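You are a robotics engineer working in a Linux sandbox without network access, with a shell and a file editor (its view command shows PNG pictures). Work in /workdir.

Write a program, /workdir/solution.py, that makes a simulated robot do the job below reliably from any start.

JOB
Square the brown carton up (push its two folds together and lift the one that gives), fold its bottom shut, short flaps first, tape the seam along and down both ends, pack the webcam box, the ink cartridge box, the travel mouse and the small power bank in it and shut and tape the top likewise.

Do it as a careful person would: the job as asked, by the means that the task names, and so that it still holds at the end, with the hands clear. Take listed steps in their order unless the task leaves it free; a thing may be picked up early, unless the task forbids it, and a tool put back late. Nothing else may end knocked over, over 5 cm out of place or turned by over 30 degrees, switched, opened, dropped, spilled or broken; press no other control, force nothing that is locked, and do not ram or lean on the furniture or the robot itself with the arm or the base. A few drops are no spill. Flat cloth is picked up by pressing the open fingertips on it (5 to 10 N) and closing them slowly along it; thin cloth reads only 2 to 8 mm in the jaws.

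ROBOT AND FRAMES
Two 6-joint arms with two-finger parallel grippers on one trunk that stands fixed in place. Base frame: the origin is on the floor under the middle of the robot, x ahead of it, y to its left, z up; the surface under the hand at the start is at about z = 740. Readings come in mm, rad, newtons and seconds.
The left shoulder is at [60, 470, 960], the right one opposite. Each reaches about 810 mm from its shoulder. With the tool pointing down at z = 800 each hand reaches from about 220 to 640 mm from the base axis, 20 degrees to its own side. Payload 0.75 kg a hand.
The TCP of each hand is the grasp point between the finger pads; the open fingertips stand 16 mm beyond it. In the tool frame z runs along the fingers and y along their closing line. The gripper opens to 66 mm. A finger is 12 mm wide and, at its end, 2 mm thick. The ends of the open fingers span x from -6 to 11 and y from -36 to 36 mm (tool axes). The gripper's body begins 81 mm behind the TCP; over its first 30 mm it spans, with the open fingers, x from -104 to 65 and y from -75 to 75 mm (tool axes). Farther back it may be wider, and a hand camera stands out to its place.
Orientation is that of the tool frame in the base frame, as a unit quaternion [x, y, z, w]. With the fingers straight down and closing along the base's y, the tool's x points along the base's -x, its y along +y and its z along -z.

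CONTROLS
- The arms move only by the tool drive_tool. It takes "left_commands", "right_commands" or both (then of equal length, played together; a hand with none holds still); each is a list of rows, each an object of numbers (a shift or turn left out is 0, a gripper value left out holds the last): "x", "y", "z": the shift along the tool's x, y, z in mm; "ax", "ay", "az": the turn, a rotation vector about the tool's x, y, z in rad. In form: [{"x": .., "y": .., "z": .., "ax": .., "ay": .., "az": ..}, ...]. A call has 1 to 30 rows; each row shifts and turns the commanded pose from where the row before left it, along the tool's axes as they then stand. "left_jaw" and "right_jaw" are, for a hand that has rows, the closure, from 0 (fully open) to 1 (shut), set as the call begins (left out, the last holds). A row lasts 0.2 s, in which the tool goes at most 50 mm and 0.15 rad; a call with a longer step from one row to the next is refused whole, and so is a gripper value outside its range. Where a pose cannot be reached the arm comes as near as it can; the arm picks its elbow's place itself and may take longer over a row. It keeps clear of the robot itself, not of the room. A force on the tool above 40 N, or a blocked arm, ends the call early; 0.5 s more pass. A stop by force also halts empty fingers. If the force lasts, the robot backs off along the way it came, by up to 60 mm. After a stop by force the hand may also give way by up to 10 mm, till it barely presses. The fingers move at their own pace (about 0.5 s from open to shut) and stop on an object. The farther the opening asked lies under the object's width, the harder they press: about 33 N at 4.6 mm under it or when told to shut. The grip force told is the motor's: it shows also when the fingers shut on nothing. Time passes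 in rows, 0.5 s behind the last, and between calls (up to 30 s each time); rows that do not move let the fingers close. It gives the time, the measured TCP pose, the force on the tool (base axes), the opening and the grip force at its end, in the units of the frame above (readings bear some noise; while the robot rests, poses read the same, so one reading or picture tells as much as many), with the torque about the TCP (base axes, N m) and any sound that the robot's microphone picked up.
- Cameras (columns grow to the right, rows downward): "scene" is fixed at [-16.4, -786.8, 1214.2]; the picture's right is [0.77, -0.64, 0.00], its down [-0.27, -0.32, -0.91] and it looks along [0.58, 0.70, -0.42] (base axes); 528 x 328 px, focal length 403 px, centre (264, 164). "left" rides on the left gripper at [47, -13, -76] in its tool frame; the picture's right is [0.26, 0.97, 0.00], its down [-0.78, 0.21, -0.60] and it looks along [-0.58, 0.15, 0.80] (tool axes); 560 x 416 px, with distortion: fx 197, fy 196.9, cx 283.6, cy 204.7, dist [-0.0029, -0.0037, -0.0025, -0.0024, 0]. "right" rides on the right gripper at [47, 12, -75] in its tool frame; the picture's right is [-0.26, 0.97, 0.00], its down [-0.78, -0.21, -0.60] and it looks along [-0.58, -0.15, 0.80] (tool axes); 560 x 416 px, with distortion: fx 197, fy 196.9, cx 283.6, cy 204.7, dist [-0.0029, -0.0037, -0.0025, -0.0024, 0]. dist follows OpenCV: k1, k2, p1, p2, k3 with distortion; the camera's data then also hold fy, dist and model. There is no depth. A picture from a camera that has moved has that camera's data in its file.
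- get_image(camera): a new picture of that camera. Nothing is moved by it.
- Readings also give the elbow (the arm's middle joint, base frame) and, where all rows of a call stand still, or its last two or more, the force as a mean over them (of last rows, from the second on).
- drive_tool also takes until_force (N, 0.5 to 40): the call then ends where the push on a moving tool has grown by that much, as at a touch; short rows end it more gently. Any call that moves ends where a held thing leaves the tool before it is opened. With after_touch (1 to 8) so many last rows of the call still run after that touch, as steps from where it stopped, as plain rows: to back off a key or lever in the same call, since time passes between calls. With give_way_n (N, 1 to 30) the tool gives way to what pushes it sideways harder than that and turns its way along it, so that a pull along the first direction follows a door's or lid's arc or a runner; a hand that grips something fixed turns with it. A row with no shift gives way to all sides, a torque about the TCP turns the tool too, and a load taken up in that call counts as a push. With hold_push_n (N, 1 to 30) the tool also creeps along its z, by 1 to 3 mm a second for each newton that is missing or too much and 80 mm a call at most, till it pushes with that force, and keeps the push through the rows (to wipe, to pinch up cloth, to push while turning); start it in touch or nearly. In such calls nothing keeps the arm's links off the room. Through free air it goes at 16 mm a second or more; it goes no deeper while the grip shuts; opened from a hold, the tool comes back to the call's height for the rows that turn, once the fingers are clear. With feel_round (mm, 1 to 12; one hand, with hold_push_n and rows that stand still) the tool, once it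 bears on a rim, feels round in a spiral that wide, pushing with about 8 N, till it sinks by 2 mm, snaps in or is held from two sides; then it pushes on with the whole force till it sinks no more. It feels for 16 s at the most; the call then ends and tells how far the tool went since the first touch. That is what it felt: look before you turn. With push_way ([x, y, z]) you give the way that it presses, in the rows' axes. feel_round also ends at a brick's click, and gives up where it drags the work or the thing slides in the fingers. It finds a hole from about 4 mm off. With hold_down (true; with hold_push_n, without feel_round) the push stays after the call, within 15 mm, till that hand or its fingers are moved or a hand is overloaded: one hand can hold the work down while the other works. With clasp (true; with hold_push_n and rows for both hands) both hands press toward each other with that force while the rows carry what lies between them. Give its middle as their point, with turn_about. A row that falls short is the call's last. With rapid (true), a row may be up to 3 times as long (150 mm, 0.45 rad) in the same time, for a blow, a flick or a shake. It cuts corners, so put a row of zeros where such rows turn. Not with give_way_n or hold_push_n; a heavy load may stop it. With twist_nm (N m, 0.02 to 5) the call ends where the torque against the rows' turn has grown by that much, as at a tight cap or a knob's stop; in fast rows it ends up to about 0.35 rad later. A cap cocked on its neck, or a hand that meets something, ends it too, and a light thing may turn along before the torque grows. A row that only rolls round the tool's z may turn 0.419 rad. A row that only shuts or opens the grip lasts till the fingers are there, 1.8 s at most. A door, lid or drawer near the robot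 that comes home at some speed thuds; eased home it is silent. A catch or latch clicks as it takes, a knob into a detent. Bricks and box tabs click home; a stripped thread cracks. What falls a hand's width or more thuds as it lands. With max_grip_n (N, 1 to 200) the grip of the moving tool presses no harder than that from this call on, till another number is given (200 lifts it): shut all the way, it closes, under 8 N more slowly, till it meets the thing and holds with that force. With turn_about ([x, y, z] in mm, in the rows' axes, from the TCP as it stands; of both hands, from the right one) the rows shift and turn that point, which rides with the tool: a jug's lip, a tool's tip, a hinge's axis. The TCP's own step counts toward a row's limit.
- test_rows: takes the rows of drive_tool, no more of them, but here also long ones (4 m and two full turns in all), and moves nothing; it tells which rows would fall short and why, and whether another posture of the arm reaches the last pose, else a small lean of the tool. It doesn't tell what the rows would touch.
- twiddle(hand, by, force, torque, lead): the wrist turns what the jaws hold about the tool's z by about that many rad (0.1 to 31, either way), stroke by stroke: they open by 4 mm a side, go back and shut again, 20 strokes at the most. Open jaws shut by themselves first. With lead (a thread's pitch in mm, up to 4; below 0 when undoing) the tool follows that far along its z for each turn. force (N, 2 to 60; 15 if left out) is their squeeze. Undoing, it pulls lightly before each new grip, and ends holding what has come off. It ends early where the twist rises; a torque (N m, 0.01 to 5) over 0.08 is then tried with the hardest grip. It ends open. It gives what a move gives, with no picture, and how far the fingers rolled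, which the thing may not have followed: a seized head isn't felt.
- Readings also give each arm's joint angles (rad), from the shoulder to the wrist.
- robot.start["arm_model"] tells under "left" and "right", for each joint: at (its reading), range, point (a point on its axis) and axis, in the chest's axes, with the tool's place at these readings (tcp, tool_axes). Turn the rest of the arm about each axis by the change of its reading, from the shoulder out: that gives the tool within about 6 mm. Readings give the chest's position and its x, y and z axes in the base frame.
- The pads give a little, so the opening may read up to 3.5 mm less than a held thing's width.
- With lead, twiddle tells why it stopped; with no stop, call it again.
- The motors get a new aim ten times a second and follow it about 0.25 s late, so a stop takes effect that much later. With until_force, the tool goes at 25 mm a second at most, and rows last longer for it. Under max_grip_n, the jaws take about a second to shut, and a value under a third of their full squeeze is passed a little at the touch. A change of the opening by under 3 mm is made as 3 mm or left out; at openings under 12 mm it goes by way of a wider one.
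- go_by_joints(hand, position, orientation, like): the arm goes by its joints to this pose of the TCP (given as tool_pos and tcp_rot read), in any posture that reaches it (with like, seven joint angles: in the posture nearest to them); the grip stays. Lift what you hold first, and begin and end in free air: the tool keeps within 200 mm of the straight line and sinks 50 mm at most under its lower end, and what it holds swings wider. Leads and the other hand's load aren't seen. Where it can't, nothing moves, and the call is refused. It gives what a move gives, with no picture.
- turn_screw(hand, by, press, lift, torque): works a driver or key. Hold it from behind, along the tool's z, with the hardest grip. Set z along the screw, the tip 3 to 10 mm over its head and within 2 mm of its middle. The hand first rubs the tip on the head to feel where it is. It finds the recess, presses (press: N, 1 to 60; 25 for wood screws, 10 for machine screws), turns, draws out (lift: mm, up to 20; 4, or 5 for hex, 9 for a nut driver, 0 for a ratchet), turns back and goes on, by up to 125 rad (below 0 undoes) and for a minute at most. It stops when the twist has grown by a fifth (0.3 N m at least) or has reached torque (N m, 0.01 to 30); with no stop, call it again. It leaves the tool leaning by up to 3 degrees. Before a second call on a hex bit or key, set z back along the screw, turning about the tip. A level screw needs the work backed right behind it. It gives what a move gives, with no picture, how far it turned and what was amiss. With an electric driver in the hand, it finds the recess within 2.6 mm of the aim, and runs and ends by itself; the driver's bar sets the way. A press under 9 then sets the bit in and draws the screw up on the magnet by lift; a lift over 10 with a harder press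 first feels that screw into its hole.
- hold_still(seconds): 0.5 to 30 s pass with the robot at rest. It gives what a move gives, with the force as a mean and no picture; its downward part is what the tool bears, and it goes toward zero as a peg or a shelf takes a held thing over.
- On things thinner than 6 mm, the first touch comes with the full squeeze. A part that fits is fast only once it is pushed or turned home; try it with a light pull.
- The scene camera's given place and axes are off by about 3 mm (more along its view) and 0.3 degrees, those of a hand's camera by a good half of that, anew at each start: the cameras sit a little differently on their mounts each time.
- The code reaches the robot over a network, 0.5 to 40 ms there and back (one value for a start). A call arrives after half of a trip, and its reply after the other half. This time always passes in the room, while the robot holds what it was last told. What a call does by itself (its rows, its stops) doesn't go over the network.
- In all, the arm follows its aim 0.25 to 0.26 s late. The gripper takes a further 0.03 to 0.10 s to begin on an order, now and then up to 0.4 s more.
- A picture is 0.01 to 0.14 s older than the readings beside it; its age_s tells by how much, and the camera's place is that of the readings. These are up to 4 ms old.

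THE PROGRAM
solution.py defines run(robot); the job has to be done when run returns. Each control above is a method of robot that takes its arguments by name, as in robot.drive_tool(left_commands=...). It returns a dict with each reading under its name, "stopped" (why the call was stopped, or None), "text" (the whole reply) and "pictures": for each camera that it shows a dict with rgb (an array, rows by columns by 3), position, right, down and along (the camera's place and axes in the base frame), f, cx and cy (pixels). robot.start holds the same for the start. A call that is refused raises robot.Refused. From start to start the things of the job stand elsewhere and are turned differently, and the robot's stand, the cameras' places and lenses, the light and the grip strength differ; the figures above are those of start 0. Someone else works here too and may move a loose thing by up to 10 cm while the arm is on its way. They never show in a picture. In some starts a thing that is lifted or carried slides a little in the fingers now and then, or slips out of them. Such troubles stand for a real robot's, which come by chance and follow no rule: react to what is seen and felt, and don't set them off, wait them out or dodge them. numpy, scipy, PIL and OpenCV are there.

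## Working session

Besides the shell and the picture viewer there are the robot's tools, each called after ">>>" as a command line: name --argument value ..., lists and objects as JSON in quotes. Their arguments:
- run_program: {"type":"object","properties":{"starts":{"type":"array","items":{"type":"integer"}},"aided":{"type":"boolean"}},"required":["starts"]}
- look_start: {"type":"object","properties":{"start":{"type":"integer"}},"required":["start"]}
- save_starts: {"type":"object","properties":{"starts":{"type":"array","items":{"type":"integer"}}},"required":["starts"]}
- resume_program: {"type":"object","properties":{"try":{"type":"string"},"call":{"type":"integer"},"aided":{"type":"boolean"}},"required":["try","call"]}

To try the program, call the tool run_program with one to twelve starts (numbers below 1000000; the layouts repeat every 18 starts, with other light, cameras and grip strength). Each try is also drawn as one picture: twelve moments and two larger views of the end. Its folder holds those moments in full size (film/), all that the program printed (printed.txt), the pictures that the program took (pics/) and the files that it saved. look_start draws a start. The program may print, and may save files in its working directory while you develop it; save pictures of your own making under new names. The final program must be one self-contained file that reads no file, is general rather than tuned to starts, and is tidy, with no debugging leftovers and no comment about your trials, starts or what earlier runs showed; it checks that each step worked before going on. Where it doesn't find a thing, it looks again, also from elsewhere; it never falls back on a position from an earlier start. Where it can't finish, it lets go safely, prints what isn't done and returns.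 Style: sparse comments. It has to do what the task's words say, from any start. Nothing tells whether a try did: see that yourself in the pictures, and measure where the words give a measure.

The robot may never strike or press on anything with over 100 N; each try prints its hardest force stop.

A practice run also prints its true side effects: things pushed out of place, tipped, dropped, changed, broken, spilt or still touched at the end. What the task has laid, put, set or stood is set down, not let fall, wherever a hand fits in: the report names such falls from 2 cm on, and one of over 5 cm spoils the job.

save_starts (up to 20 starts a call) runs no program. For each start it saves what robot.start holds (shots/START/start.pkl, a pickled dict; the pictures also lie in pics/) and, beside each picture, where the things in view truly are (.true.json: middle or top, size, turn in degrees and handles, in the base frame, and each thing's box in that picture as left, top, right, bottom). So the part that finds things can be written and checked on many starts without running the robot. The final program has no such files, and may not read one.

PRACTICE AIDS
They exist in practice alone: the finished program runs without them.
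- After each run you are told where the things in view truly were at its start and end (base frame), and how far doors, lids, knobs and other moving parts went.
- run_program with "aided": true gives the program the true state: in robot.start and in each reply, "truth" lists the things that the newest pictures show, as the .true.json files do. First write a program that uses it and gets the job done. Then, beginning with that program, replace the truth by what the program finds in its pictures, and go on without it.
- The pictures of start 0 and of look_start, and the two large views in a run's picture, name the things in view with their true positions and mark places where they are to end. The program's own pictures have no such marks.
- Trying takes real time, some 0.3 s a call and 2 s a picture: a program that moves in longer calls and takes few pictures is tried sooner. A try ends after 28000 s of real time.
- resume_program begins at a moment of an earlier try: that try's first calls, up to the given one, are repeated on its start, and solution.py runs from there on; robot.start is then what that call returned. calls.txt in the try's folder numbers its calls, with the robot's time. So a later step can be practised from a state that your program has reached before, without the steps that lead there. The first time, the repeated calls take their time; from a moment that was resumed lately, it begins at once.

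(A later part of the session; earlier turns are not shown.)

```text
truly, at the end (base frame, mm): brown carton middle [397.0, 8.0, 792.0], turned -30.0 degrees; blue tape gun middle [469.0, -473.0, 769.0], turned 18.0 degrees; brown carton left top flap middle [295.0, -23.0, 839.0], turned to 90.0 degrees (shut 90.0, open 0.0); black power plug middle [517.0, -659.0, 746.0], turned -90.0 degrees; brown carton left wall middle [262.0, -4.0, 792.0], turned to 89.6 degrees (shut 90.0, open 0.0); brown carton front top flap middle [378.0, -26.0, 843.0], turned to 90.3 degrees (shut 90.0, open 0.0); black power lead middle [422.0, -690.0, 743.0]; black power plug middle [517.0, -721.0, 746.0], turned -90.0 degrees; brown carton back top flap middle [340.0, -93.0, 843.0], turned to 90.3 degrees (shut 90.0, open 0.0); yellow network plug middle [518.0, -789.0, 746.0], turned -90.0 degrees; brown carton back wall middle [321.0, -126.0, 792.0], turned to 90.4 degrees (shut 90.0, open 0.0); yellow network lead middle [387.0, -820.0, 743.0]; yellow network plug middle [518.0, -851.0, 746.0], turned -90.0 degrees
truly, parts that move: brown carton left wall turns from 90 (shut) to 0 (open) degrees: 2 at the start, 2 to 135 on the way, 89.6 at the end; brown carton front bottom flap turns from 90 (shut) to 0 (open) degrees: 0 at the start, -4.2 to 90.4 on the way, 90 at the end; brown carton left bottom flap turns from 90 (shut) to 0 (open) degrees: 0 at the start, 0 to 150.2 on the way, 89.7 at the end; brown carton back wall turns from 90 (shut) to 0 (open) degrees: 178 at the start, 45 to 178 on the way, 90.4 at the end; brown carton left top flap turns from 90 (shut) to 0 (open) degrees: 0 at the start, 0 to 150.4 on the way, 90 at the end; brown carton front top flap turns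 from 90 (shut) to 0 (open) degrees: 0 at the start, -1.5 to 90.5 on the way, 90.3 at the end; brown carton back bottom flap turns from 90 (shut) to 0 (open) degrees: 0 at the start, -11 to 90.4 on the way, 90.1 at the end; brown carton back top flap turns from 90 (shut) to 0 (open) degrees: 0 at the start, -12.1 to 90.4 on the way, 90.3 at the end
The job is done.

start 142: the program ran to its end; ended at 1021 s after 683 calls; force stops 0; side effects: none; picture: runs/099_start142/film.png
truly, at the start (base frame, mm): brown carton middle [424.0, -103.0, 742.0], turned -104.0 degrees; webcam box middle [565.0, 74.0, 765.0], turned 14.0 degrees; brown carton inside top [381.0, -92.0, 818.0], turned -104.0 degrees; ink cartridge box middle [429.0, 208.0, 764.0], turned 50.0 degrees; travel mouse middle [450.0, 101.0, 756.0], turned -88.0 degrees; small power bank middle [301.0, 150.0, 751.0], turned -82.0 degrees; brown carton front bottom flap middle [338.0, -81.0, 742.0], turned to 0.0 degrees (shut 90.0, open 0.0); brown carton left bottom flap middle [350.0, -48.0, 748.0], turned to 0.0 degrees (shut 90.0, open 0.0); brown carton left wall middle [432.0, -69.0, 748.0], turned to 2.0 degrees (shut 90.0, open 0.0); brown carton back bottom flap middle [301.0, -227.0, 751.0], turned to 0.0 degrees (shut 90.0, open 0.0); brown carton back wall middle [387.0, -248.0, 751.0], turned to 178.0 degrees (shut 90.0, open 0.0); brown carton left top flap middle [515.0, -90.0, 748.0], turned to 0.0 degrees (shut 90.0, open 0.0); brown carton front top flap middle [510.0, -125.0, 742.0], turned to 0.0 degrees (shut 90.0, open 0.0); brown carton back top flap middle [474.0, -270.0, 751.0], turned to 0.0 degrees (shut 90.0, open 0.0)
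truly, at the end (base frame, mm): brown carton middle [408.0, 6.0, 792.0], turned -29.0 degrees; blue tape gun middle [456.0, -560.0, 769.0], turned -3.0 degrees; brown carton left top flap middle [309.0, -26.0, 839.0], turned to 90.0 degrees (shut 90.0, open 0.0); brown carton left wall middle [275.0, -9.0, 792.0], turned to 87.9 degrees (shut 90.0, open 0.0); brown carton front top flap middle [390.0, -27.0, 843.0], turned to 90.3 degrees (shut 90.0, open 0.0); black power plug middle [517.0, -759.0, 746.0], turned -90.0 degrees; black power lead middle [422.0, -790.0, 743.0]; brown carton back top flap middle [357.0, -98.0, 843.0], turned to 90.3 degrees (shut 90.0, open 0.0); brown carton front bottom flap middle [390.0, -27.0, 742.0], turned to 90.0 degrees (shut 90.0, open 0.0); brown carton back wall middle [339.0, -131.0, 792.0], turned to 92.1 degrees (shut 90.0, open 0.0); yellow network plug middle [518.0, -889.0, 746.0], turned -90.0 degrees; yellow network lead middle [387.0, -920.0, 743.0]
truly, parts that move: brown carton front bottom flap turns from 90 (shut) to 0 (open) degrees: 0 at the start, -1.8 to 90.4 on the way, 90 at the end; brown carton left bottom flap turns from 90 (shut) to 0 (open) degrees: 0 at the start, 0 to 149.2 on the way, 89.7 at the end; brown carton left wall turns from 90 (shut) to 0 (open) degrees: 2 at the start, 2 to 135 on the way, 87.9 at the end; brown carton back bottom flap turns from 90 (shut) to 0 (open) degrees: 0 at the start, -10.7 to 90.4 on the way, 90.1 at the end; brown carton back wall turns from 90 (shut) to 0 (open) degrees: 178 at the start, 45 to 178 on the way, 92.1 at the end; brown carton left top flap turns from 90 (shut) to 0 (open) degrees: 0 at the start, 0 to 150.3 on the way, 90 at the end; brown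 carton front top flap turns from 90 (shut) to 0 (open) degrees: 0 at the start, -2.4 to 90.4 on the way, 90.3 at the end; brown carton back top flap turns from 90 (shut) to 0 (open) degrees: 0 at the start, -13.4 to 90.4 on the way, 90.3 at the end
The job is done.

start 143: the program ran to its end; ended at 933 s after 638 calls; force stops 0; side effects: none; picture: runs/099_start143/film.png
truly, at the start (base frame, mm): brown carton middle [430.0, -156.0, 742.0], turned -78.0 degrees; webcam box middle [330.0, 61.0, 765.0], turned -174.0 degrees; brown carton inside top [386.0, -165.0, 818.0], turned -78.0 degrees; ink cartridge box middle [507.0, 255.0, 764.0], turned 125.0 degrees; travel mouse middle [452.0, 78.0, 756.0], turned -115.0 degrees; small power bank middle [588.0, 127.0, 751.0], turned 7.0 degrees; brown carton front bottom flap middle [343.0, -175.0, 742.0], turned to 0.0 degrees (shut 90.0, open 0.0); brown carton left bottom flap middle [339.0, -139.0, 748.0], turned to 0.0 degrees (shut 90.0, open 0.0); brown carton left wall middle [422.0, -122.0, 748.0], turned to 2.0 degrees (shut 90.0, open 0.0); brown carton back bottom flap middle [374.0, -321.0, 751.0], turned to 0.0 degrees (shut 90.0, open 0.0); brown carton back wall middle [461.0, -303.0, 751.0], turned to 178.0 degrees (shut 90.0, open 0.0); brown carton left top flap middle [505.0, -104.0, 748.0], turned to 0.0 degrees (shut 90.0, open 0.0); brown carton front top flap middle [517.0, -138.0, 742.0], turned to 0.0 degrees (shut 90.0, open 0.0); brown carton back top flap middle [548.0, -284.0, 751.0], turned to 0.0 degrees (shut 90.0, open 0.0); leaflet middle [768.0, -104.0, 873.0], turned -94.0 degrees; blue tape gun middle [550.0, -538.0, 769.0], turned -10.0 degrees
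truly, at the end (base frame, mm): brown carton middle [408.0, 2.0, 792.0], turned -29.0 degrees; blue tape gun middle [558.0, -540.0, 769.0], turned -23.0 degrees; brown carton left top flap middle [310.0, -29.0, 839.0], turned to 90.0 degrees (shut 90.0, open 0.0); brown carton left wall middle [276.0, -12.0, 792.0], turned to 88.0 degrees (shut 90.0, open 0.0); brown carton front top flap middle [390.0, -31.0, 843.0], turned to 90.3 degrees (shut 90.0, open 0.0); black power plug middle [517.0, -759.0, 746.0], turned -90.0 degrees; brown carton back top flap middle [357.0, -101.0, 843.0], turned to 90.3 degrees (shut 90.0, open 0.0); black power lead middle [423.0, -790.0, 743.0]; black power plug middle [517.0, -821.0, 746.0], turned -90.0 degrees; brown carton right top flap middle [438.0, -103.0, 839.0], turned to 90.0 degrees (shut 90.0, open 0.0); brown carton back wall middle [339.0, -134.0, 792.0], turned to 92.0 degrees (shut 90.0, open 0.0); yellow network plug middle [519.0, -889.0, 746.0], turned -90.0 degrees
truly, parts that move: brown carton front bottom flap turns from 90 (shut) to 0 (open) degrees: 0 at the start, -2.4 to 90.4 on the way, 90.1 at the end; brown carton left bottom flap turns from 90 (shut) to 0 (open) degrees: 0 at the start, 0 to 151 on the way, 89.7 at the end; brown carton left wall turns from 90 (shut) to 0 (open) degrees: 2 at the start, 2 to 135 on the way, 88 at the end; brown carton back bottom flap turns from 90 (shut) to 0 (open) degrees: 0 at the start, -12.3 to 90.4 on the way, 90 at the end; brown carton back wall turns from 90 (shut) to 0 (open) degrees: 178 at the start, 45 to 178 on the way, 92 at the end; brown carton left top flap turns from 90 (shut) to 0 (open) degrees: 0 at the start, 0 to 148.9 on the way, 90 at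 the end; brown carton front top flap turns from 90 (shut) to 0 (open) degrees: 0 at the start, -1 to 90.4 on the way, 90.3 at the end; brown carton back top flap turns from 90 (shut) to 0 (open) degrees: 0 at the start, -13.3 to 90.4 on the way, 90.3 at the end
The job is done.
```

```bash
cd /workdir && export OMP_NUM_THREADS=1 OPENBLAS_NUM_THREADS=1 && python dev/proof.py 099 0 6 a && python dev/proof.py 099 6 12 b && cat dev/proof.py && ls runs/099_start138 runs/099_start138/pics | head -120
```

```text
"proof.py RUN first last : bottom tape (2 views), contents, top tape (2 views) of unaided runs"
import sys,glob,os,json,cv2,numpy as np
def crop(f,P,half,size=250):
    p=json.load(open(f[:-3]+'json'));d=np.array(P)-p['position'];z=d@p['along'];u=p['cx']+p['f']*(d@p['right'])/z;v=p['cy']+p['f']*(d@p['down'])/z
    r=half*p['f']/z;s=size/(2*r);return cv2.warpAffine(cv2.imread(f),np.array([[s,0,size/2-s*u],[0,s,size/2-s*v]]),(size,size),flags=cv2.INTER_CUBIC)
rows=[]
for d in sorted(glob.glob('/workdir/runs/%s_*'%sys.argv[1]),key=lambda d:int(d.split('start')[-1]))[int(sys.argv[2]):int(sys.argv[3])]:
    C=[l.split() for l in open(d+'/calls.txt')];G=[int(c[0]) for c in C if c[3]=='get_image'];F=sorted(glob.glob(d+'/pics/*.png'),key=lambda f:int(os.path.basename(f).split('_')[0]));M=dict(zip(G[::-1],F[::-1]))
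    J={n:json.load(open(f[:-3]+'json')) for n,f in M.items()}
    T=[n for n in sorted(M) if 'right' in M[n] and n-1 in M and n+1 in M and n>60 and J[n]['along'][1]>.93 and J[n]['position'][0]>420 and J[n]['position'][2]<1150 and n>200]
    S=[n for n in sorted(M) if 'left' in M[n] and n-1 not in M and n+1 not in M];k=S[-1]
    b=[n for n in T if n<k][-1];t=T[-1];c=(375,-60,810)
    ims=[crop(M[b-1],c,175),crop(M[b],c,195),crop(M[k],(375,-20,810),140),crop(M[t-1],c,175),crop(M[t],c,195)]
    cv2.putText(ims[0],'%s x%d'%(d.split('start')[-1],len(T)),(4,16),0,.6,(0,255,255),1,cv2.LINE_AA);rows.append(np.hstack(ims))
cv2.imwrite('/workdir/v/%s.png'%(sys.argv[4] if len(sys.argv)>4 else 'a'),np.vstack(rows))
runs/099_start138:
calls.txt
film
film.png
pics
printed.txt
solution.py

runs/099_start138/pics:
000_left.json
000_left.png
000_right.json
000_right.png
000_scene.json
000_scene.png
001_scene.json
001_scene.png
003_left.json
003_left.png
004_right.json
004_right.png
007_left.json
007_left.png
008_right.json
008_right.png
010_left.json
010_left.png
011_right.json
011_right.png
014_left.json
014_left.png
015_right.json
015_right.png
017_left.json
017_left.png
018_right.json
018_right.png
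021_left.json
021_left.png
022_right.json
022_right.png
024_left.json
024_left.png
025_right.json
025_right.png
028_left.json
028_left.png
029_right.json
029_right.png
031_left.json
031_left.png
032_right.json
032_right.png
033_scene.json
033_scene.png
036_left.json
036_left.png
037_right.json
037_right.png
038_scene.json
038_scene.png
040_left.json
040_left.png
045_left.json
045_left.png
049_left.json
049_left.png
055_left.json
055_left.png
069_left.json
069_left.png
072_left.json
072_left.png
077_left.json
077_left.png
091_left.json
091_left.png
094_left.json
094_left.png
100_left.json
100_left.png
114_left.json
114_left.png
117_left.json
117_left.png
118_right.json
118_right.png
119_scene.json
119_scene.png
126_left.json
126_left.png
127_right.json
127_right.png
128_scene.json
128_scene.png
134_left.json
134_left.png
135_right.json
135_right.png
136_scene.json
136_scene.png
139_left.json
139_left.png
140_right.json
140_right.png
141_scene.json
141_scene.png
151_left.json
151_left.png
152_right.json
152_right.png
153_scene.json
153_scene.png
164_left.json
164_left.png
165_right.json
165_right.png
166_scene.json
166_scene.png
168_left.json
```

View /workdir/v/a.png

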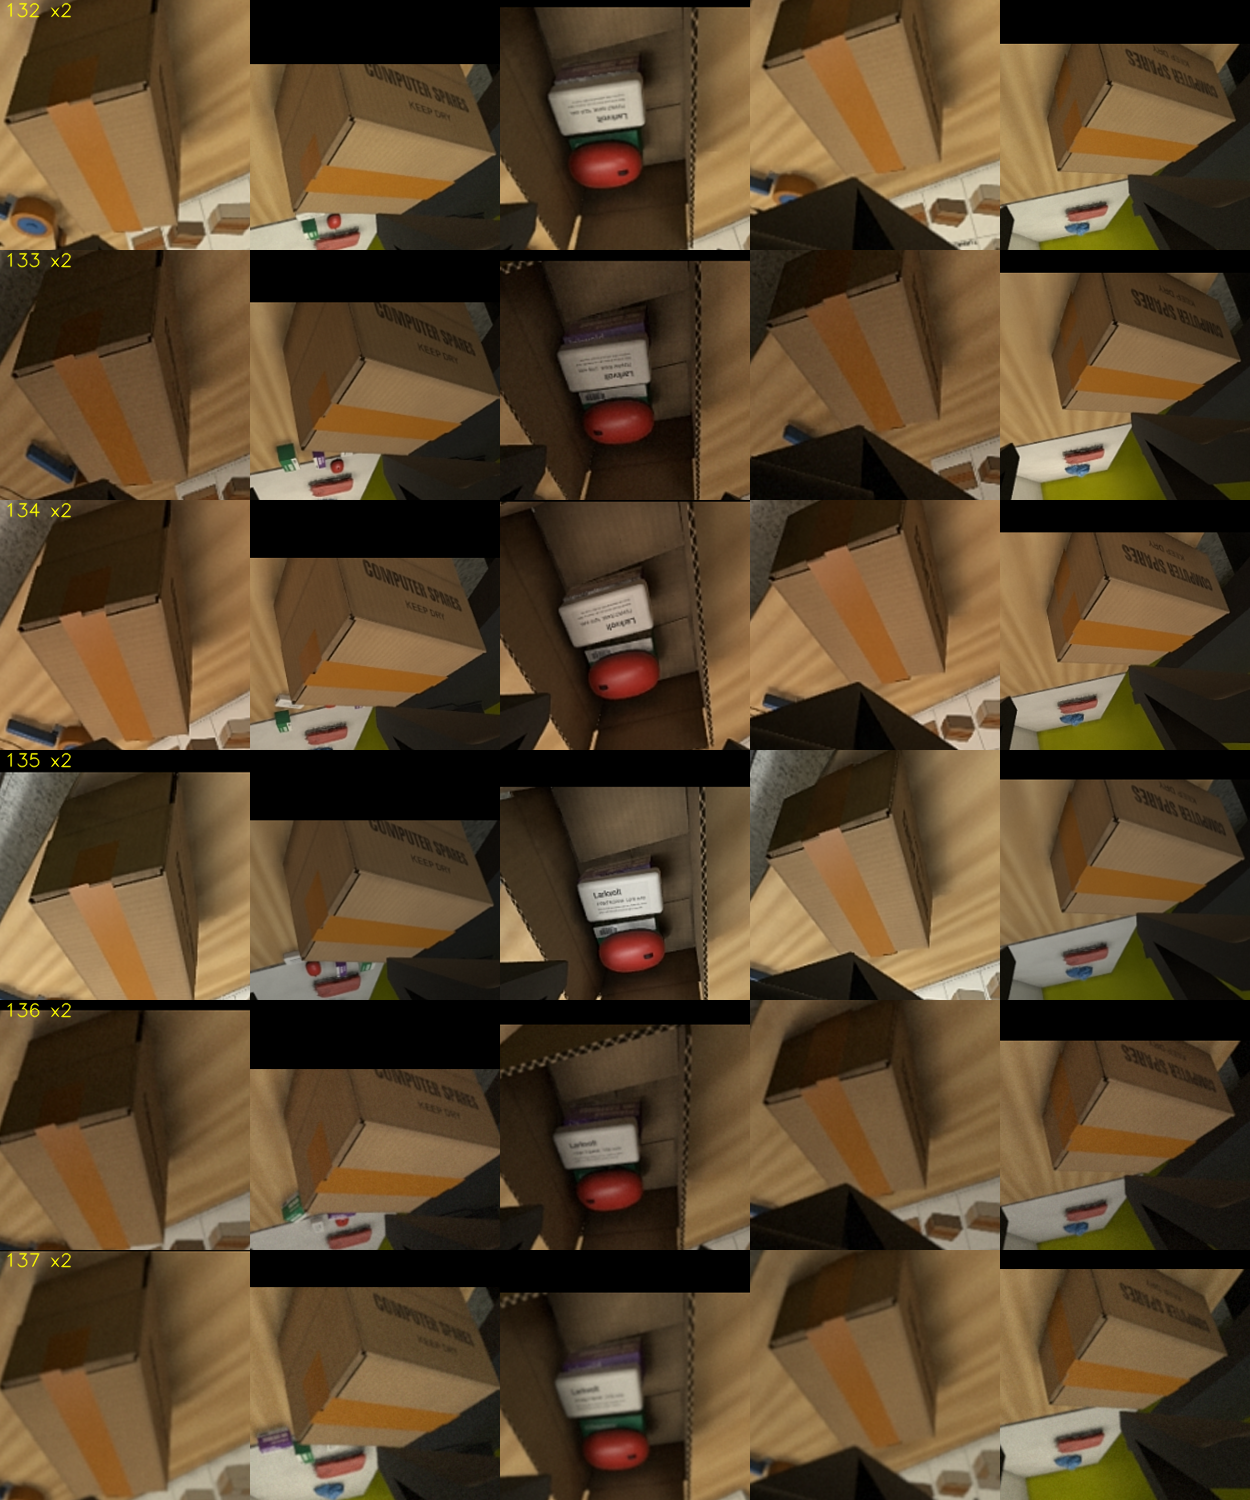

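View /workdir/v/b.png

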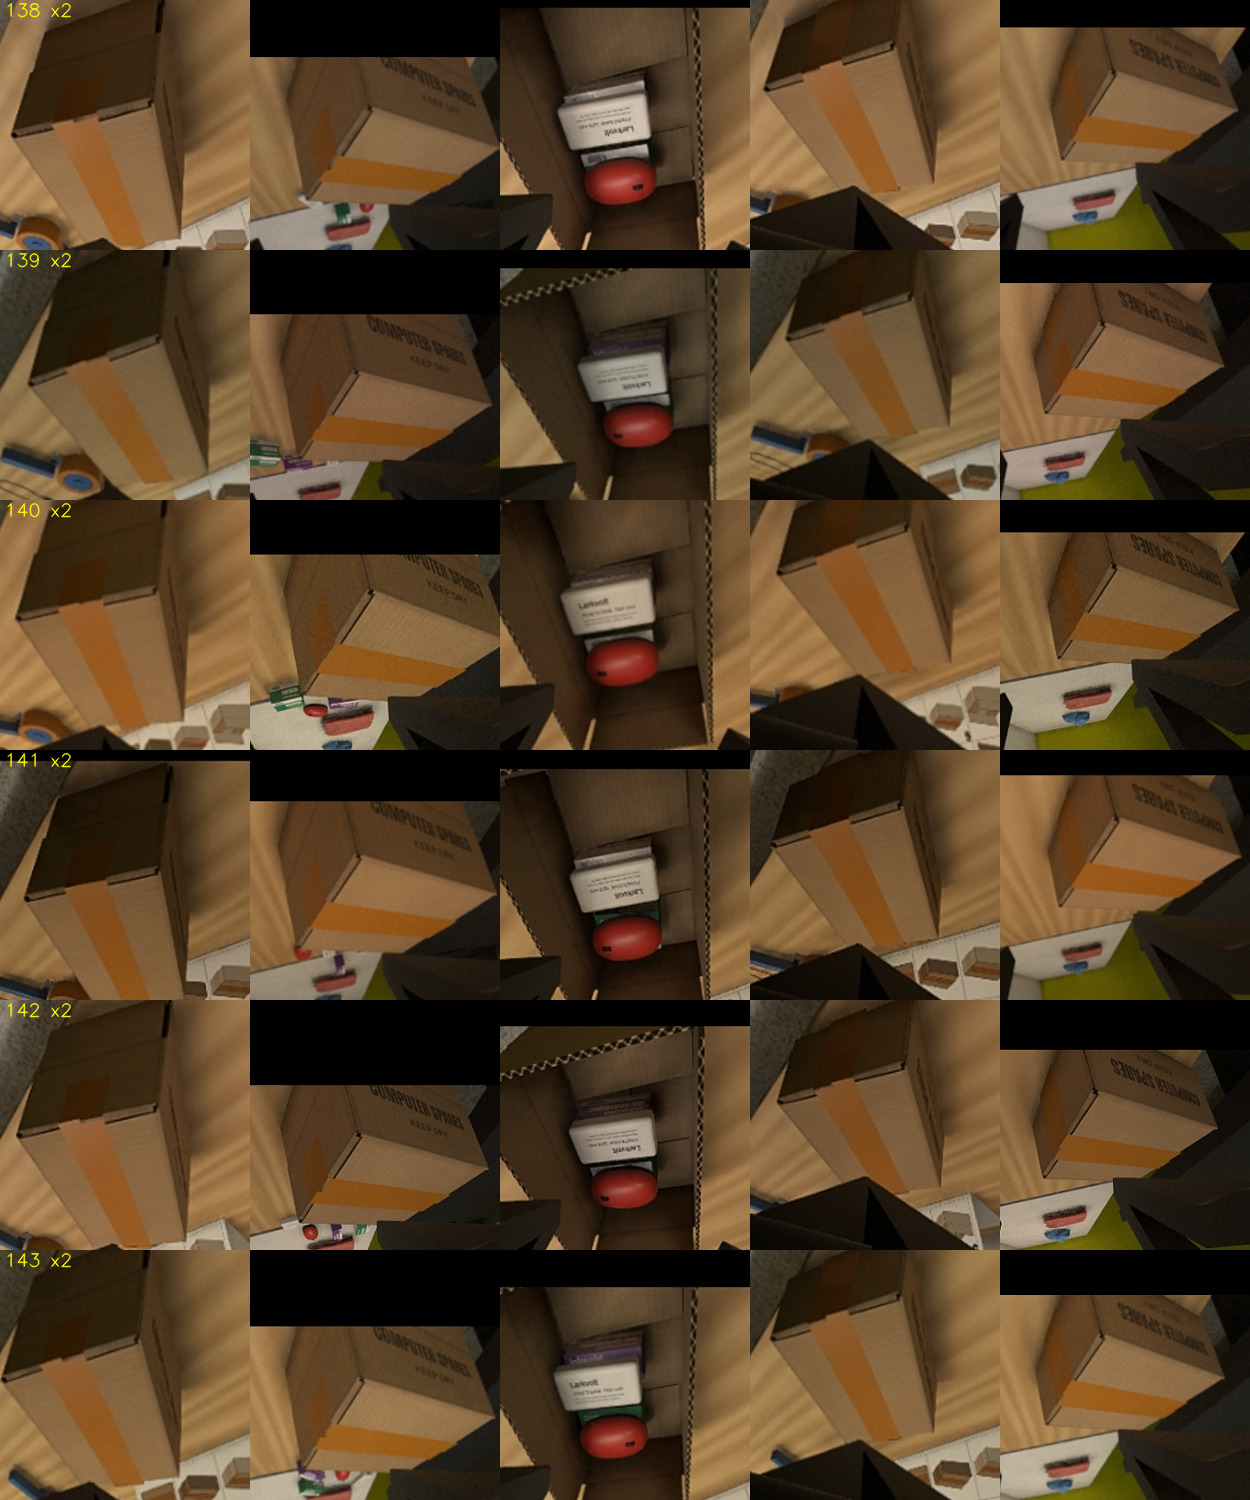

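View /workdir/runs/099_start138/film.png

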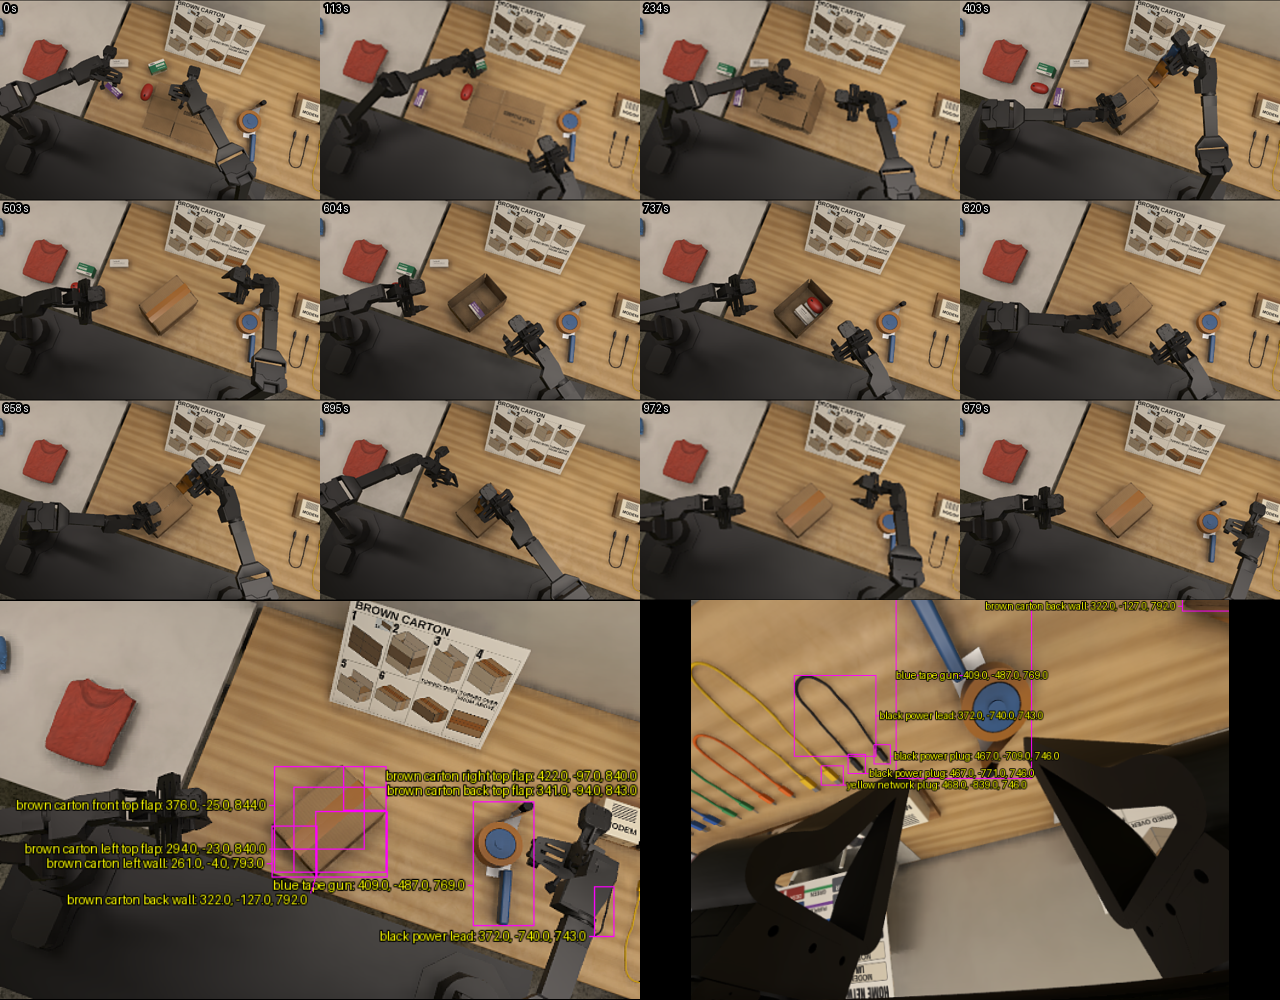

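```bash
cd /workdir && grep -n -i "left the tool\|stopped" runs/099_start140/calls.txt | head; cat runs/099_start140/printed.txt; head -3 runs/099_start140/calls.txt; sed -n 1,520p solution.py
```

```text
Setback: stopped in row 6 (left hand): the held thing left the tool; the commanded pose is now the measured one
Setback: stopped in row 7 (left hand): the held thing left the tool; the commanded pose is now the measured one
The job is done.
1 0.0 s get_image
2 3.6 s drive_tool
3 3.7 s get_image
"""Makes up a flat carton, tapes its bottom, packs four things into it and tapes its top."""
from contextlib import suppress
from dataclasses import dataclass, replace
from itertools import combinations, cycle, product

import cv2
import numpy as np
from scipy.spatial import ConvexHull, KDTree
from scipy.spatial.transform import Rotation

EX, EY, EZ = np.eye(3)
HANDS = ('left', 'right')
TABLE = 740.0


class Setback(Exception):
    """A step went wrong and may be tried again."""


class Missing(Setback):
    """An item is not seen on the table."""


# ---------------------------------------------------------------- geometry
# Lengths are mm and angles degrees. A pose is a pair (position, rotation matrix).

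def vec(*values):
    return np.array(values, float)


def norm(v):
    return float(np.linalg.norm(v))


def unit(v):
    return v / (np.linalg.norm(v, axis=-1, keepdims=True) + 1e-12)


def capped(v, length):
    return v * min(1, length / (norm(v) + 1e-12))


def sin(angle):
    return np.sin(np.radians(angle))


def cos(angle):
    return np.cos(np.radians(angle))


def wrap(angle, period=360):
    return (angle + period / 2) % period - period / 2


def heading(v):
    return float(np.degrees(np.arctan2(v[1], v[0])))


def toward(azimuth):
    return vec(cos(azimuth), sin(azimuth), 0)


def rot(axis, angle=1.0):
    return cv2.Rodrigues(np.radians(np.asarray(axis, float) * angle))[0]


def turn_between(a, b):
    return np.degrees(Rotation.from_matrix(b @ a.T).as_rotvec())


def blend(a, b, share):
    return a[0] + share * (b[0] - a[0]), rot(turn_between(a[1], b[1]), share) @ a[1]


def moved(pose, shift):
    return pose[0] + shift, pose[1]


def placed(points, pose):
    return pose[0] + points @ pose[1].T


def joined(outer, inner):
    return placed(inner[0], outer), outer[1] @ inner[1]


def inverse(pose):
    return -pose[0] @ pose[1], pose[1].T


def frame(z, y):
    z = unit(z)
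    y = unit(y - z * (y @ z))
    return np.c_[np.cross(y, z), y, z]


def tool(azimuth, lean=0, roll=0):
    """Fingers leaning from straight down toward the azimuth."""
    return rot(EZ, azimuth) @ rot(EY, 180 - lean) @ rot(EZ, roll)


TIP, FRONT_OF_TIP, BACK_OF_TIP = (3, 0, 16), (-4, 0, 16), (9, 0, 16)


def on(point, rotation, spot=TIP):
    """The pose that brings a spot of the tool to the point."""
    return point - rotation @ vec(*spot), rotation


def corners(xs, ys, zs):
    return np.array(list(product(xs, ys, zs)), float)


def hand_parts(opening):
    """The gripper as convex lumps in the tool frame."""
    gap = opening / 2
    fingers = [np.r_[corners((-4, 10), (gap, gap + 2), (16,)), corners((-26, 26), (gap, gap + 26), (-43, -72))]
               * (1, side, 1) for side in (1, -1)]
    return fingers + [corners((-30, 30), (-75, 75), (-72, -98)), corners((40, 62), (-22, 22), (-72, -95)),
                      corners((-118, -70), (-21, 21), (-100, -143)), corners((-35, 35), (-35, 35), (-98, -220))]


HAND_POINTS = vec(*(a + share * (b - a) for part in hand_parts(66) for a, b in combinations(part, 2)
                    for share in (0, 0.33, 0.67, 1)))


def room(points, blocks):
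    """How far the points keep from blocks, each a pose and half sizes."""
    return min([(np.abs(placed(points, inverse(pose))) - half).max(axis=1).min() for pose, half in blocks] + [999])


class Arm:
    LOW = vec(-172, -100, 30, -172, 4, -172)
    HIGH = vec(172, 68, 170, 172, 124, 172)
    STIFFNESS = vec(66, 280, 280, 70, 200, 10)
    UPPER, LOWER, HAND, CRANK = 305.9, 300.0, 200.0, 11.23

    def __init__(self, name):
        self.side = 1 if name == 'left' else -1
        self.shoulder = vec(60, 470 * self.side, 960)
        self.offsets = np.zeros(6)
        self.mount = np.zeros(6)

    def chain(self, q):
        """Joint axes, points on them and the tool's pose."""
        upper = rot(EZ, -self.side * q[0])
        lower = upper @ rot(EY, q[1] + q[2])
        rolled = lower @ rot(EZ, -self.side * q[3])
        hand = rolled @ rot(EY, q[4]) @ rot(EZ, -self.side * q[5])
        elbow = self.shoulder + self.UPPER * upper @ rot(EY, q[1] + self.CRANK)[:, 2]
        wrist = elbow + self.LOWER * lower[:, 2]
        axes = [-self.side * EZ, upper[:, 1], upper[:, 1], -self.side * lower[:, 2], rolled[:, 1],
                -self.side * hand[:, 2]]
        points = [self.shoulder, self.shoulder, elbow, wrist, wrist, wrist]
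        return np.array(axes), np.array(points), (wrist + self.HAND * hand[:, 2], hand)

    def pose(self, q):
        return self.chain(q)[2]

    def stretch(self, pose):
        return norm(pose[0] - self.HAND * pose[1][:, 2] - self.shoulder)

    def solve(self, pose):
        wrist = pose[0] - self.HAND * pose[1][:, 2] - self.shoulder
        bend = np.arccos(np.clip((wrist @ wrist - self.UPPER ** 2 - self.LOWER ** 2)
                                 / (2 * self.UPPER * self.LOWER), -1, 1))
        slope = (np.arctan2(norm(wrist[:2]), wrist[2])
                 - np.arctan2(self.LOWER * np.sin(bend), self.UPPER + self.LOWER * np.cos(bend)))
        slope, bend = np.degrees([slope, bend])
        m = (rot(EZ, heading(wrist)) @ rot(EY, slope + bend)).T @ pose[1]
        return vec(-self.side * heading(wrist), slope - self.CRANK, bend + self.CRANK,
                   -self.side * heading(m[:, 2]), np.degrees(np.arccos(np.clip(m[2, 2], -1, 1))),
                   -self.side * heading((-m[2, 0], m[2, 1])))

    def allows(self, q):
        return bool((q > self.LOW).all() and (q < self.HIGH).all())

    def within_reach(self, pose):
        """The pose, drawn in a little if the arm would be overstretched."""
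        for _ in range(20):
            q = self.solve(pose)
            if q[1] < self.HIGH[1] - 1 and q[2] > self.LOW[2] + 2:
                break
            pose = moved(pose, 2 * unit(self.shoulder - pose[0] + self.HAND * pose[1][:, 2]))
        return pose

    def ease(self, pose):
        """Above zero where the arm holds the pose well clear of its limits."""
        q = self.solve(pose)
        return min(575 - self.stretch(pose), 3 * (64 - q[1]), 2 * (160 - q[2]), 2 * (160 - abs(q[3])), 3 * (q[4] - 15),
                   2 * (162 - abs(q[5])))

    def radial(self, point):
        return heading(point - self.shoulder)

    def touching(self, point):
        """Shut fingers on a point, as upright as the reach lets them be."""
        return max((on(point, tool(self.radial(point), lean), BACK_OF_TIP) for lean in range(15, 51, 5)),
                   key=lambda pose: min(15, self.ease(pose)))

    def gaze(self, target, distance, lean, azimuth=None):
        """The pose in which the hand's camera sees the target past the fingers."""
        azimuth = self.radial(target) if azimuth is None else azimuth
        poses = [on(target - (distance + farther) * tool(azimuth, lean + flatter + 7)[:, 2],
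                    tool(azimuth, lean + flatter), (47, -13 * self.side, -76))
                 for farther, flatter in ((0, 0), (0, 8), (0, 16), (40, 24), (100, 26), (200, 30), (0, -12), (0, -24))]
        return max(poses, key=lambda pose: min(0, self.ease(pose)))

    def carry(self, pose, q, change):
        """Where something fixed to the tool gets to when the joints change."""
        before, after = self.pose(q), self.pose(q + change)
        turn = after[1] @ before[1].T
        return after[0] + turn @ (pose[0] - before[0]), turn @ pose[1]

    def bearing(self, pose, force, point):
        """The command under which the soft arm, held at the pose, pushes on the point with the force."""
        q = self.solve(pose)
        axes, points, _ = self.chain(q)
        torques = np.cross(axes, point - points) @ force / 1000
        return self.carry(pose, q, np.degrees(torques / self.STIFFNESS))


# ---------------------------------------------------------------- moving

class Body:
    """Drives the arms to true poses and takes pictures."""

    SAG = vec(0, 0, 5)

    def __init__(self, robot):
        self.robot = robot
        self.reply = robot.start
        self.arms = {hand: Arm(hand) for hand in HANDS}
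        self.scene_mount = np.zeros(6)
        self.gains = {camera: np.ones(3) for camera in HANDS + ('scene',)}
        self.aim = {hand: self.reading(hand) for hand in HANDS}
        self.goal = dict(self.aim)
        self.bias = {hand: (np.zeros(3), np.zeros(3)) for hand in HANDS}
        self.load = {hand: np.zeros((0, 3)) for hand in HANDS}
        self.obstacles = []
        self.heard = ''

    def reading(self, hand):
        return vec(*self.reply[hand + '_tool_pos']), Rotation.from_quat(self.reply[hand + '_tcp_rot']).as_matrix()

    def joints(self, hand):
        return np.degrees(self.reply[hand + '_joint angles'])[[0, 1, 3, 4, 5, 6]]

    def opening(self, hand):
        return self.reply[hand + '_opening']

    def pose(self, hand):
        arm = self.arms[hand]
        return arm.carry(self.reading(hand), self.joints(hand), arm.offsets)

    def command_for(self, hand, pose):
        arm = self.arms[hand]
        position, rotation = arm.carry(pose, arm.solve(pose), -arm.offsets)
        return arm.within_reach((position + self.bias[hand][0], rot(self.bias[hand][1]) @ rotation))

    def play(self, tracks, rest=0, **options):
        """Sends the hands along lists of commanded poses, one row for each."""
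        rows = {}
        for hand, track in tracks.items():
            steps = [np.r_[a[1].T @ (b[0] - a[0]), np.radians(a[1].T @ turn_between(a[1], b[1]))]
                     for a, b in zip([self.aim[hand]] + track, track)] + [np.zeros(6)] * rest
            rows[hand] = [dict(zip(('x', 'y', 'z', 'ax', 'ay', 'az'), map(float, step))) for step in steps]
        for first in range(0, max(map(len, rows.values())), 30):
            self.reply = self.robot.drive_tool(**{hand + '_commands': rows[hand][first:first + 30] for hand in rows},
                                               **options)
            self.heard += ' '.join(line for line in self.reply['text'].splitlines() if 'heard' in line)
            if self.reply['stopped'] or 'out of reach' in self.reply['text']:
                for hand in tracks:
                    self.aim[hand], self.goal[hand] = self.reading(hand), self.pose(hand)
                raise Setback(self.reply['stopped'] or 'a pose was out of reach')
            self.aim.update({hand: track[:first + 30][-1] for hand, track in tracks.items() if track})

    def go(self, step=30, rest=0, **ways):
        """Moves hands along straight lines through poses; further arguments go to the drive."""
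        paths = {hand: ways.pop(hand) for hand in HANDS if hand in ways}
        paths = {hand: path if isinstance(path, list) else [path] for hand, path in paths.items()}
        tracks = {hand: [self.aim[hand]] for hand in paths}
        for poses in zip(*paths.values()):
            legs = {hand: (tracks[hand][-1], self.command_for(hand, pose)) for hand, pose in zip(paths, poses)}
            count = max(max(norm(b[0] - a[0]) / step, norm(turn_between(a[1], b[1])) / 7) for a, b in legs.values())
            done = 0
            while done < 0.9999:
                share = min(1 / np.ceil(count + 1e-6), 1 - done)
                for _ in range(4):
                    ahead = {hand: blend(*legs[hand], done + share) for hand in legs}
                    swing = max(np.abs(wrap(self.arms[hand].solve(ahead[hand])
                                            - self.arms[hand].solve(tracks[hand][-1]))).max() for hand in legs)
                    if swing < 11:
                        break
                    share /= 2
                else:
                    share *= 2
                done += share
                for hand in legs:
                    tracks[hand].append(ahead[hand])
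        self.play({hand: track[1:] for hand, track in tracks.items()}, rest, **ways)
        self.goal.update({hand: path[-1] for hand, path in paths.items()})

    def settle(self, *hands, within=2.5):
        """Takes up what the soft joints leave of the way."""
        for _ in range(2):
            off = []
            for hand in hands:
                (position, rotation), goal = self.pose(hand), self.goal[hand]
                if within < norm(goal[0] - position) < 45:
                    shift, turn = self.bias[hand]
                    self.bias[hand] = shift + goal[0] - position, turn + turn_between(rotation, goal[1])
                    off.append(hand)
            if off:
                self.go(rest=1, **{hand: self.goal[hand] for hand in off})

    def lift(self, height, *hands):
        self.go(step=25, **{hand: moved(self.pose(hand), height * EZ) for hand in hands})

    def clearance(self, hand, pose):
        points = placed(np.r_[HAND_POINTS, self.load[hand]], pose)
        return min(points[:, 2].min() - TABLE - 55, room(points, self.obstacles))

    def swing(self, hand, pose):
        """A way by the joints, arched as far as it takes to keep clear."""
        arm = self.arms[hand]
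        start, end = arm.solve(self.aim[hand]), arm.solve(self.command_for(hand, pose))
        if not arm.allows(end):
            raise Setback('a pose is out of reach')
        shares = np.linspace(0, 1, 25)[:, None]
        needed = min(35, *(self.clearance(hand, arm.pose(q)) - 2 for q in (start, end)))
        best = None
        for arch in (0, 6, 12, 20, 30):
            way = start + shares * (end - start) - arch * np.sin(np.pi * shares) ** 0.7 * vec(0, 1, 0, 0, 0, 0)
            gap = min(self.clearance(hand, arm.pose(q)) for q in way)
            if best is None or gap > best[0]:
                best = gap, way
            if gap >= needed:
                break
        return best[1]

    def travel(self, step=38, rest=2, **ways):
        """Takes hands through free air to poses."""
        poses = {hand: ways.pop(hand) for hand in HANDS if hand in ways}
        routes, count = {}, 1
        for hand, pose in poses.items():
            self.bias[hand] = self.SAG, np.zeros(3)
            way = self.swing(hand, pose)
            stops = [self.arms[hand].pose(q) for q in way]
            costs = np.cumsum([0] + [max(norm(b[0] - a[0]) / step, norm(turn_between(a[1], b[1])) / 7.5,
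                                         np.abs(change).max() / 10, 1e-6)
                                     for a, b, change in zip(stops, stops[1:], np.diff(way, axis=0))])
            routes[hand] = way, costs / costs[-1]
            count = max(count, int(costs[-1]) + 2)
        shares = np.linspace(0, 1, count + 1)[1:]
        self.play({hand: [self.arms[hand].pose(vec(*(np.interp(share, costs, joint) for joint in way.T)))
                          for share in shares] for hand, (way, costs) in routes.items()}, rest, **ways)
        self.goal.update(poses)

    def grip(self, hand, width, force=200):
        for _ in range(2):
            with suppress(Setback):
                return self.play({hand: []}, 3 if width else 6, max_grip_n=force, **{hand + '_jaw': 1 - width / 66})

    def wait(self, seconds):
        self.reply = self.robot.hold_still(seconds=seconds)

    def look(self, *cameras):
        return [View(self, camera, self.robot.get_image(camera=camera)['pictures'][camera]) for camera in cameras]


# ---------------------------------------------------------------- pictures

class View:
    """A picture without distortion, with its camera's calibrated pose."""

    def __init__(self, body, camera, picture):
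        self.camera = camera
        self.focal = vec(picture['f'], picture.get('fy', picture['f']))
        self.centre = vec(picture['cx'], picture['cy']) - 0.5
        lens = np.r_[np.c_[np.diag(self.focal), self.centre], [EZ]]
        self.rgb = cv2.undistort(np.maximum(picture['rgb'], 1), lens, vec(*picture.get('dist', [0] * 5)))
        self.given = vec(*picture['position']), frame(vec(*picture['along']), vec(*picture['down']))
        self.joints = {hand: body.joints(hand) for hand in HANDS}
        self.openings = {hand: body.opening(hand) for hand in HANDS}
        self.gain = body.gains[camera]
        self.place(body)
        self.clear = self.unhidden(body)
        self.blurred = {}

    def place(self, body):
        pose, mount = self.given, body.scene_mount
        if self.camera in HANDS:
            arm = body.arms[self.camera]
            pose, mount = arm.carry(pose, self.joints[self.camera], arm.offsets), arm.mount
        self.position, self.axes = pose[0] + pose[1] @ mount[:3], pose[1] @ rot(mount[3:])

    def project(self, points):
        local = (points - self.position) @ self.axes
        depth = local[..., 2:]
        return np.where(depth > 5, self.centre + self.focal * local[..., :2] / np.maximum(depth, 5), -1e4)

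    def rays(self, pixels):
        flat = (pixels - self.centre) / self.focal
        return unit(np.c_[flat, np.ones(len(flat))] @ self.axes.T)

    def outline(self, points):
        """The outline of a convex lump, cut off in front of the camera."""
        depth = (points - self.position) @ self.axes[:, 2] - 10
        cuts = [a + (b - a) * da / (da - db) for (a, da), (b, db) in combinations(zip(points, depth), 2)
                if da * db < 0] if depth.min() < 0 else []
        points = np.array(list(points[depth > 0]) + cuts)
        return cv2.convexHull(self.project(points).round().astype(np.int32)) if len(points) else None

    def unhidden(self, body):
        hidden = (self.rgb.max(axis=2) == 0).astype(np.uint8)
        for hand, arm in body.arms.items():
            _, points, pose = arm.chain(self.joints[hand] + arm.offsets)
            parts = [placed(part, pose) for part in hand_parts(self.openings[hand])]
            if hand == self.camera:
                parts = parts[:2]
            else:
                link = corners((-32, 32), (-32, 32), (-32, 32))
                parts += [np.r_[points[1] + link, points[2] + link], np.r_[points[2] + link, points[3] + link]]
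            for outline in map(self.outline, parts):
                if outline is not None:
                    cv2.fillConvexPoly(hidden, outline, 1)
        hidden[[0, -1]] = hidden[:, [0, -1]] = 1
        return cv2.dilate(hidden, np.ones((7, 7), np.uint8)) == 0

    def read(self, image, points):
        """The values of an image of this view at a table of points."""
        return cv2.remap(image.astype(np.float32, copy=False), self.project(points).astype(np.float32), None,
                         cv2.INTER_LINEAR)

    def shades(self):
        return np.log(cv2.GaussianBlur(self.rgb * self.gain, None, 0.8) + 6).astype(np.float32)

    def edges(self, blur):
        """Thin edges as vectors at twice their normal's angle, spread over some pixels."""
        if not self.blurred:
            channels = self.shades() @ vec((0.3, 0.5, 0.2), (1.5, 0, -1.5), (1, -2, 1)).T
            dy, dx = np.gradient(channels, axis=(0, 1))
            field = ((dx + 1j * dy) ** 2).sum(axis=2)
            power, across = np.abs(field).astype(np.float32), np.exp(0.5j * np.angle(field))
            grid = np.dstack(np.meshgrid(*map(np.arange, power.shape[::-1])))
            beside = [cv2.remap(power, (grid + side * np.dstack([across.real, across.imag])).astype(np.float32), None,
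                                cv2.INTER_LINEAR) for side in (1, -1)]
            field *= self.clear * (power >= np.maximum(*beside)) / (power + 0.022 ** 2)
            self.blurred[0] = np.dstack([field.real, field.imag]).astype(np.float32)
        if blur not in self.blurred:
            self.blurred[blur] = cv2.GaussianBlur(self.blurred[0], None, blur) * np.float32(2.5 * blur)
        return self.blurred[blur]


def matches(views):
    """Pixels of pairs of views that show the same spot."""
    sift, found = cv2.SIFT_create(2500, 4, 0.012), []
    for view in views:
        grey = cv2.resize(cv2.cvtColor(view.rgb, cv2.COLOR_RGB2GRAY), None, fx=2, fy=2, interpolation=cv2.INTER_CUBIC)
        keys, marks = sift.detectAndCompute(grey, cv2.resize(view.clear.astype(np.uint8), None, fx=2, fy=2))
        if len(keys) > 20:
            pixels = np.array([key.pt for key in keys]) / 2 - 0.375
            found.append((view, pixels, np.sqrt(marks / marks.sum(axis=1, keepdims=True))))
    pairs = []
    for (a, pixels_a, marks_a), (b, pixels_b, marks_b) in combinations(found, 2):
        unlike = 2 - 2 * marks_a @ marks_b.T
        nearest = np.partition(unlike, 1, axis=1)
        good = nearest[:, 0] < 0.55 * nearest[:, 1]
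        pa, pb = pixels_a[good], pixels_b[unlike.argmin(axis=1)[good]]
        good = np.abs(parallax_error(a, b, pa, pb)) < 30
        if good.sum() >= 12:
            pa, pb = pa[good], pb[good]
            good = cv2.findEssentialMat((pa - a.centre) / a.focal, (pb - b.centre) / b.focal, np.eye(3), cv2.RANSAC,
                                        0.999, 0.005)[1]
            if good is not None and good.sum() >= 10:
                good = np.flatnonzero(good)
                good = good[::len(good) // 80 + 1]
                pairs.append((a, b, pa[good], pb[good]))
    return pairs


def parallax_error(a, b, pixels_a, pixels_b):
    """By how many pixels the rays of two views miss each other."""
    base, rays_a, rays_b = unit(a.position - b.position), a.rays(pixels_a), b.rays(pixels_b)
    normal = np.cross(base, rays_a)
    return 200 * (normal * rays_b).sum(axis=1) / np.sqrt((normal ** 2 + np.cross(base, rays_b) ** 2).sum(axis=1) + 1e-4)


def triangulate(a, b, pixels_a, pixels_b):
    rays_a, rays_b = a.rays(pixels_a), b.rays(pixels_b)
    normal = np.cross(rays_a, rays_b)
    spread = (normal ** 2).sum(axis=1)
    range_ = (np.cross(b.position - a.position, rays_b) * normal).sum(axis=1) / (spread + 1e-9)
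    good = (spread > 0.02) & (np.abs(parallax_error(a, b, pixels_a, pixels_b)) < 0.7)
    return (a.position + range_[:, None] * rays_a)[good]


def calibrate(body, views):
    """Finds the joint offsets and camera mounts under which all views agree, and gives the points seen twice."""
    spread = np.r_[np.tile([1, 0.6, 0.6, 2.5, 1, 2.5, 2, 2, 4, 0.2, 0.2, 0.2], 2), 3, 3, 6, 0.3, 0.3, 0.3]
    pairs = matches(views)
    if sum(len(pair[2]) for pair in pairs) < 200:
        raise Setback('too little is seen twice')

    def errors(x):
        left, right = body.arms.values()
        left.offsets, left.mount, right.offsets, right.mount, body.scene_mount = (x * spread).reshape(5, 6)
        for view in views:
            view.place(body)
        return np.concatenate([parallax_error(*pair) for pair in pairs])

    x = np.zeros(len(spread))
    for scale in np.r_[np.geomspace(8, 0.4, 14), [0.4] * 4]:
        error = errors(x)
        slope = np.array([(errors(x + 0.01 * step) - error) / 0.01 for step in np.eye(len(x))]).T
        weighted = slope.T / (1 + (error / scale) ** 2) / (4 * scale ** 2)
        x -= np.linalg.solve(weighted @ slope + np.eye(len(x)), weighted @ error + x)
    errors(x)
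    return np.concatenate([triangulate(*pair) for pair in pairs])
```

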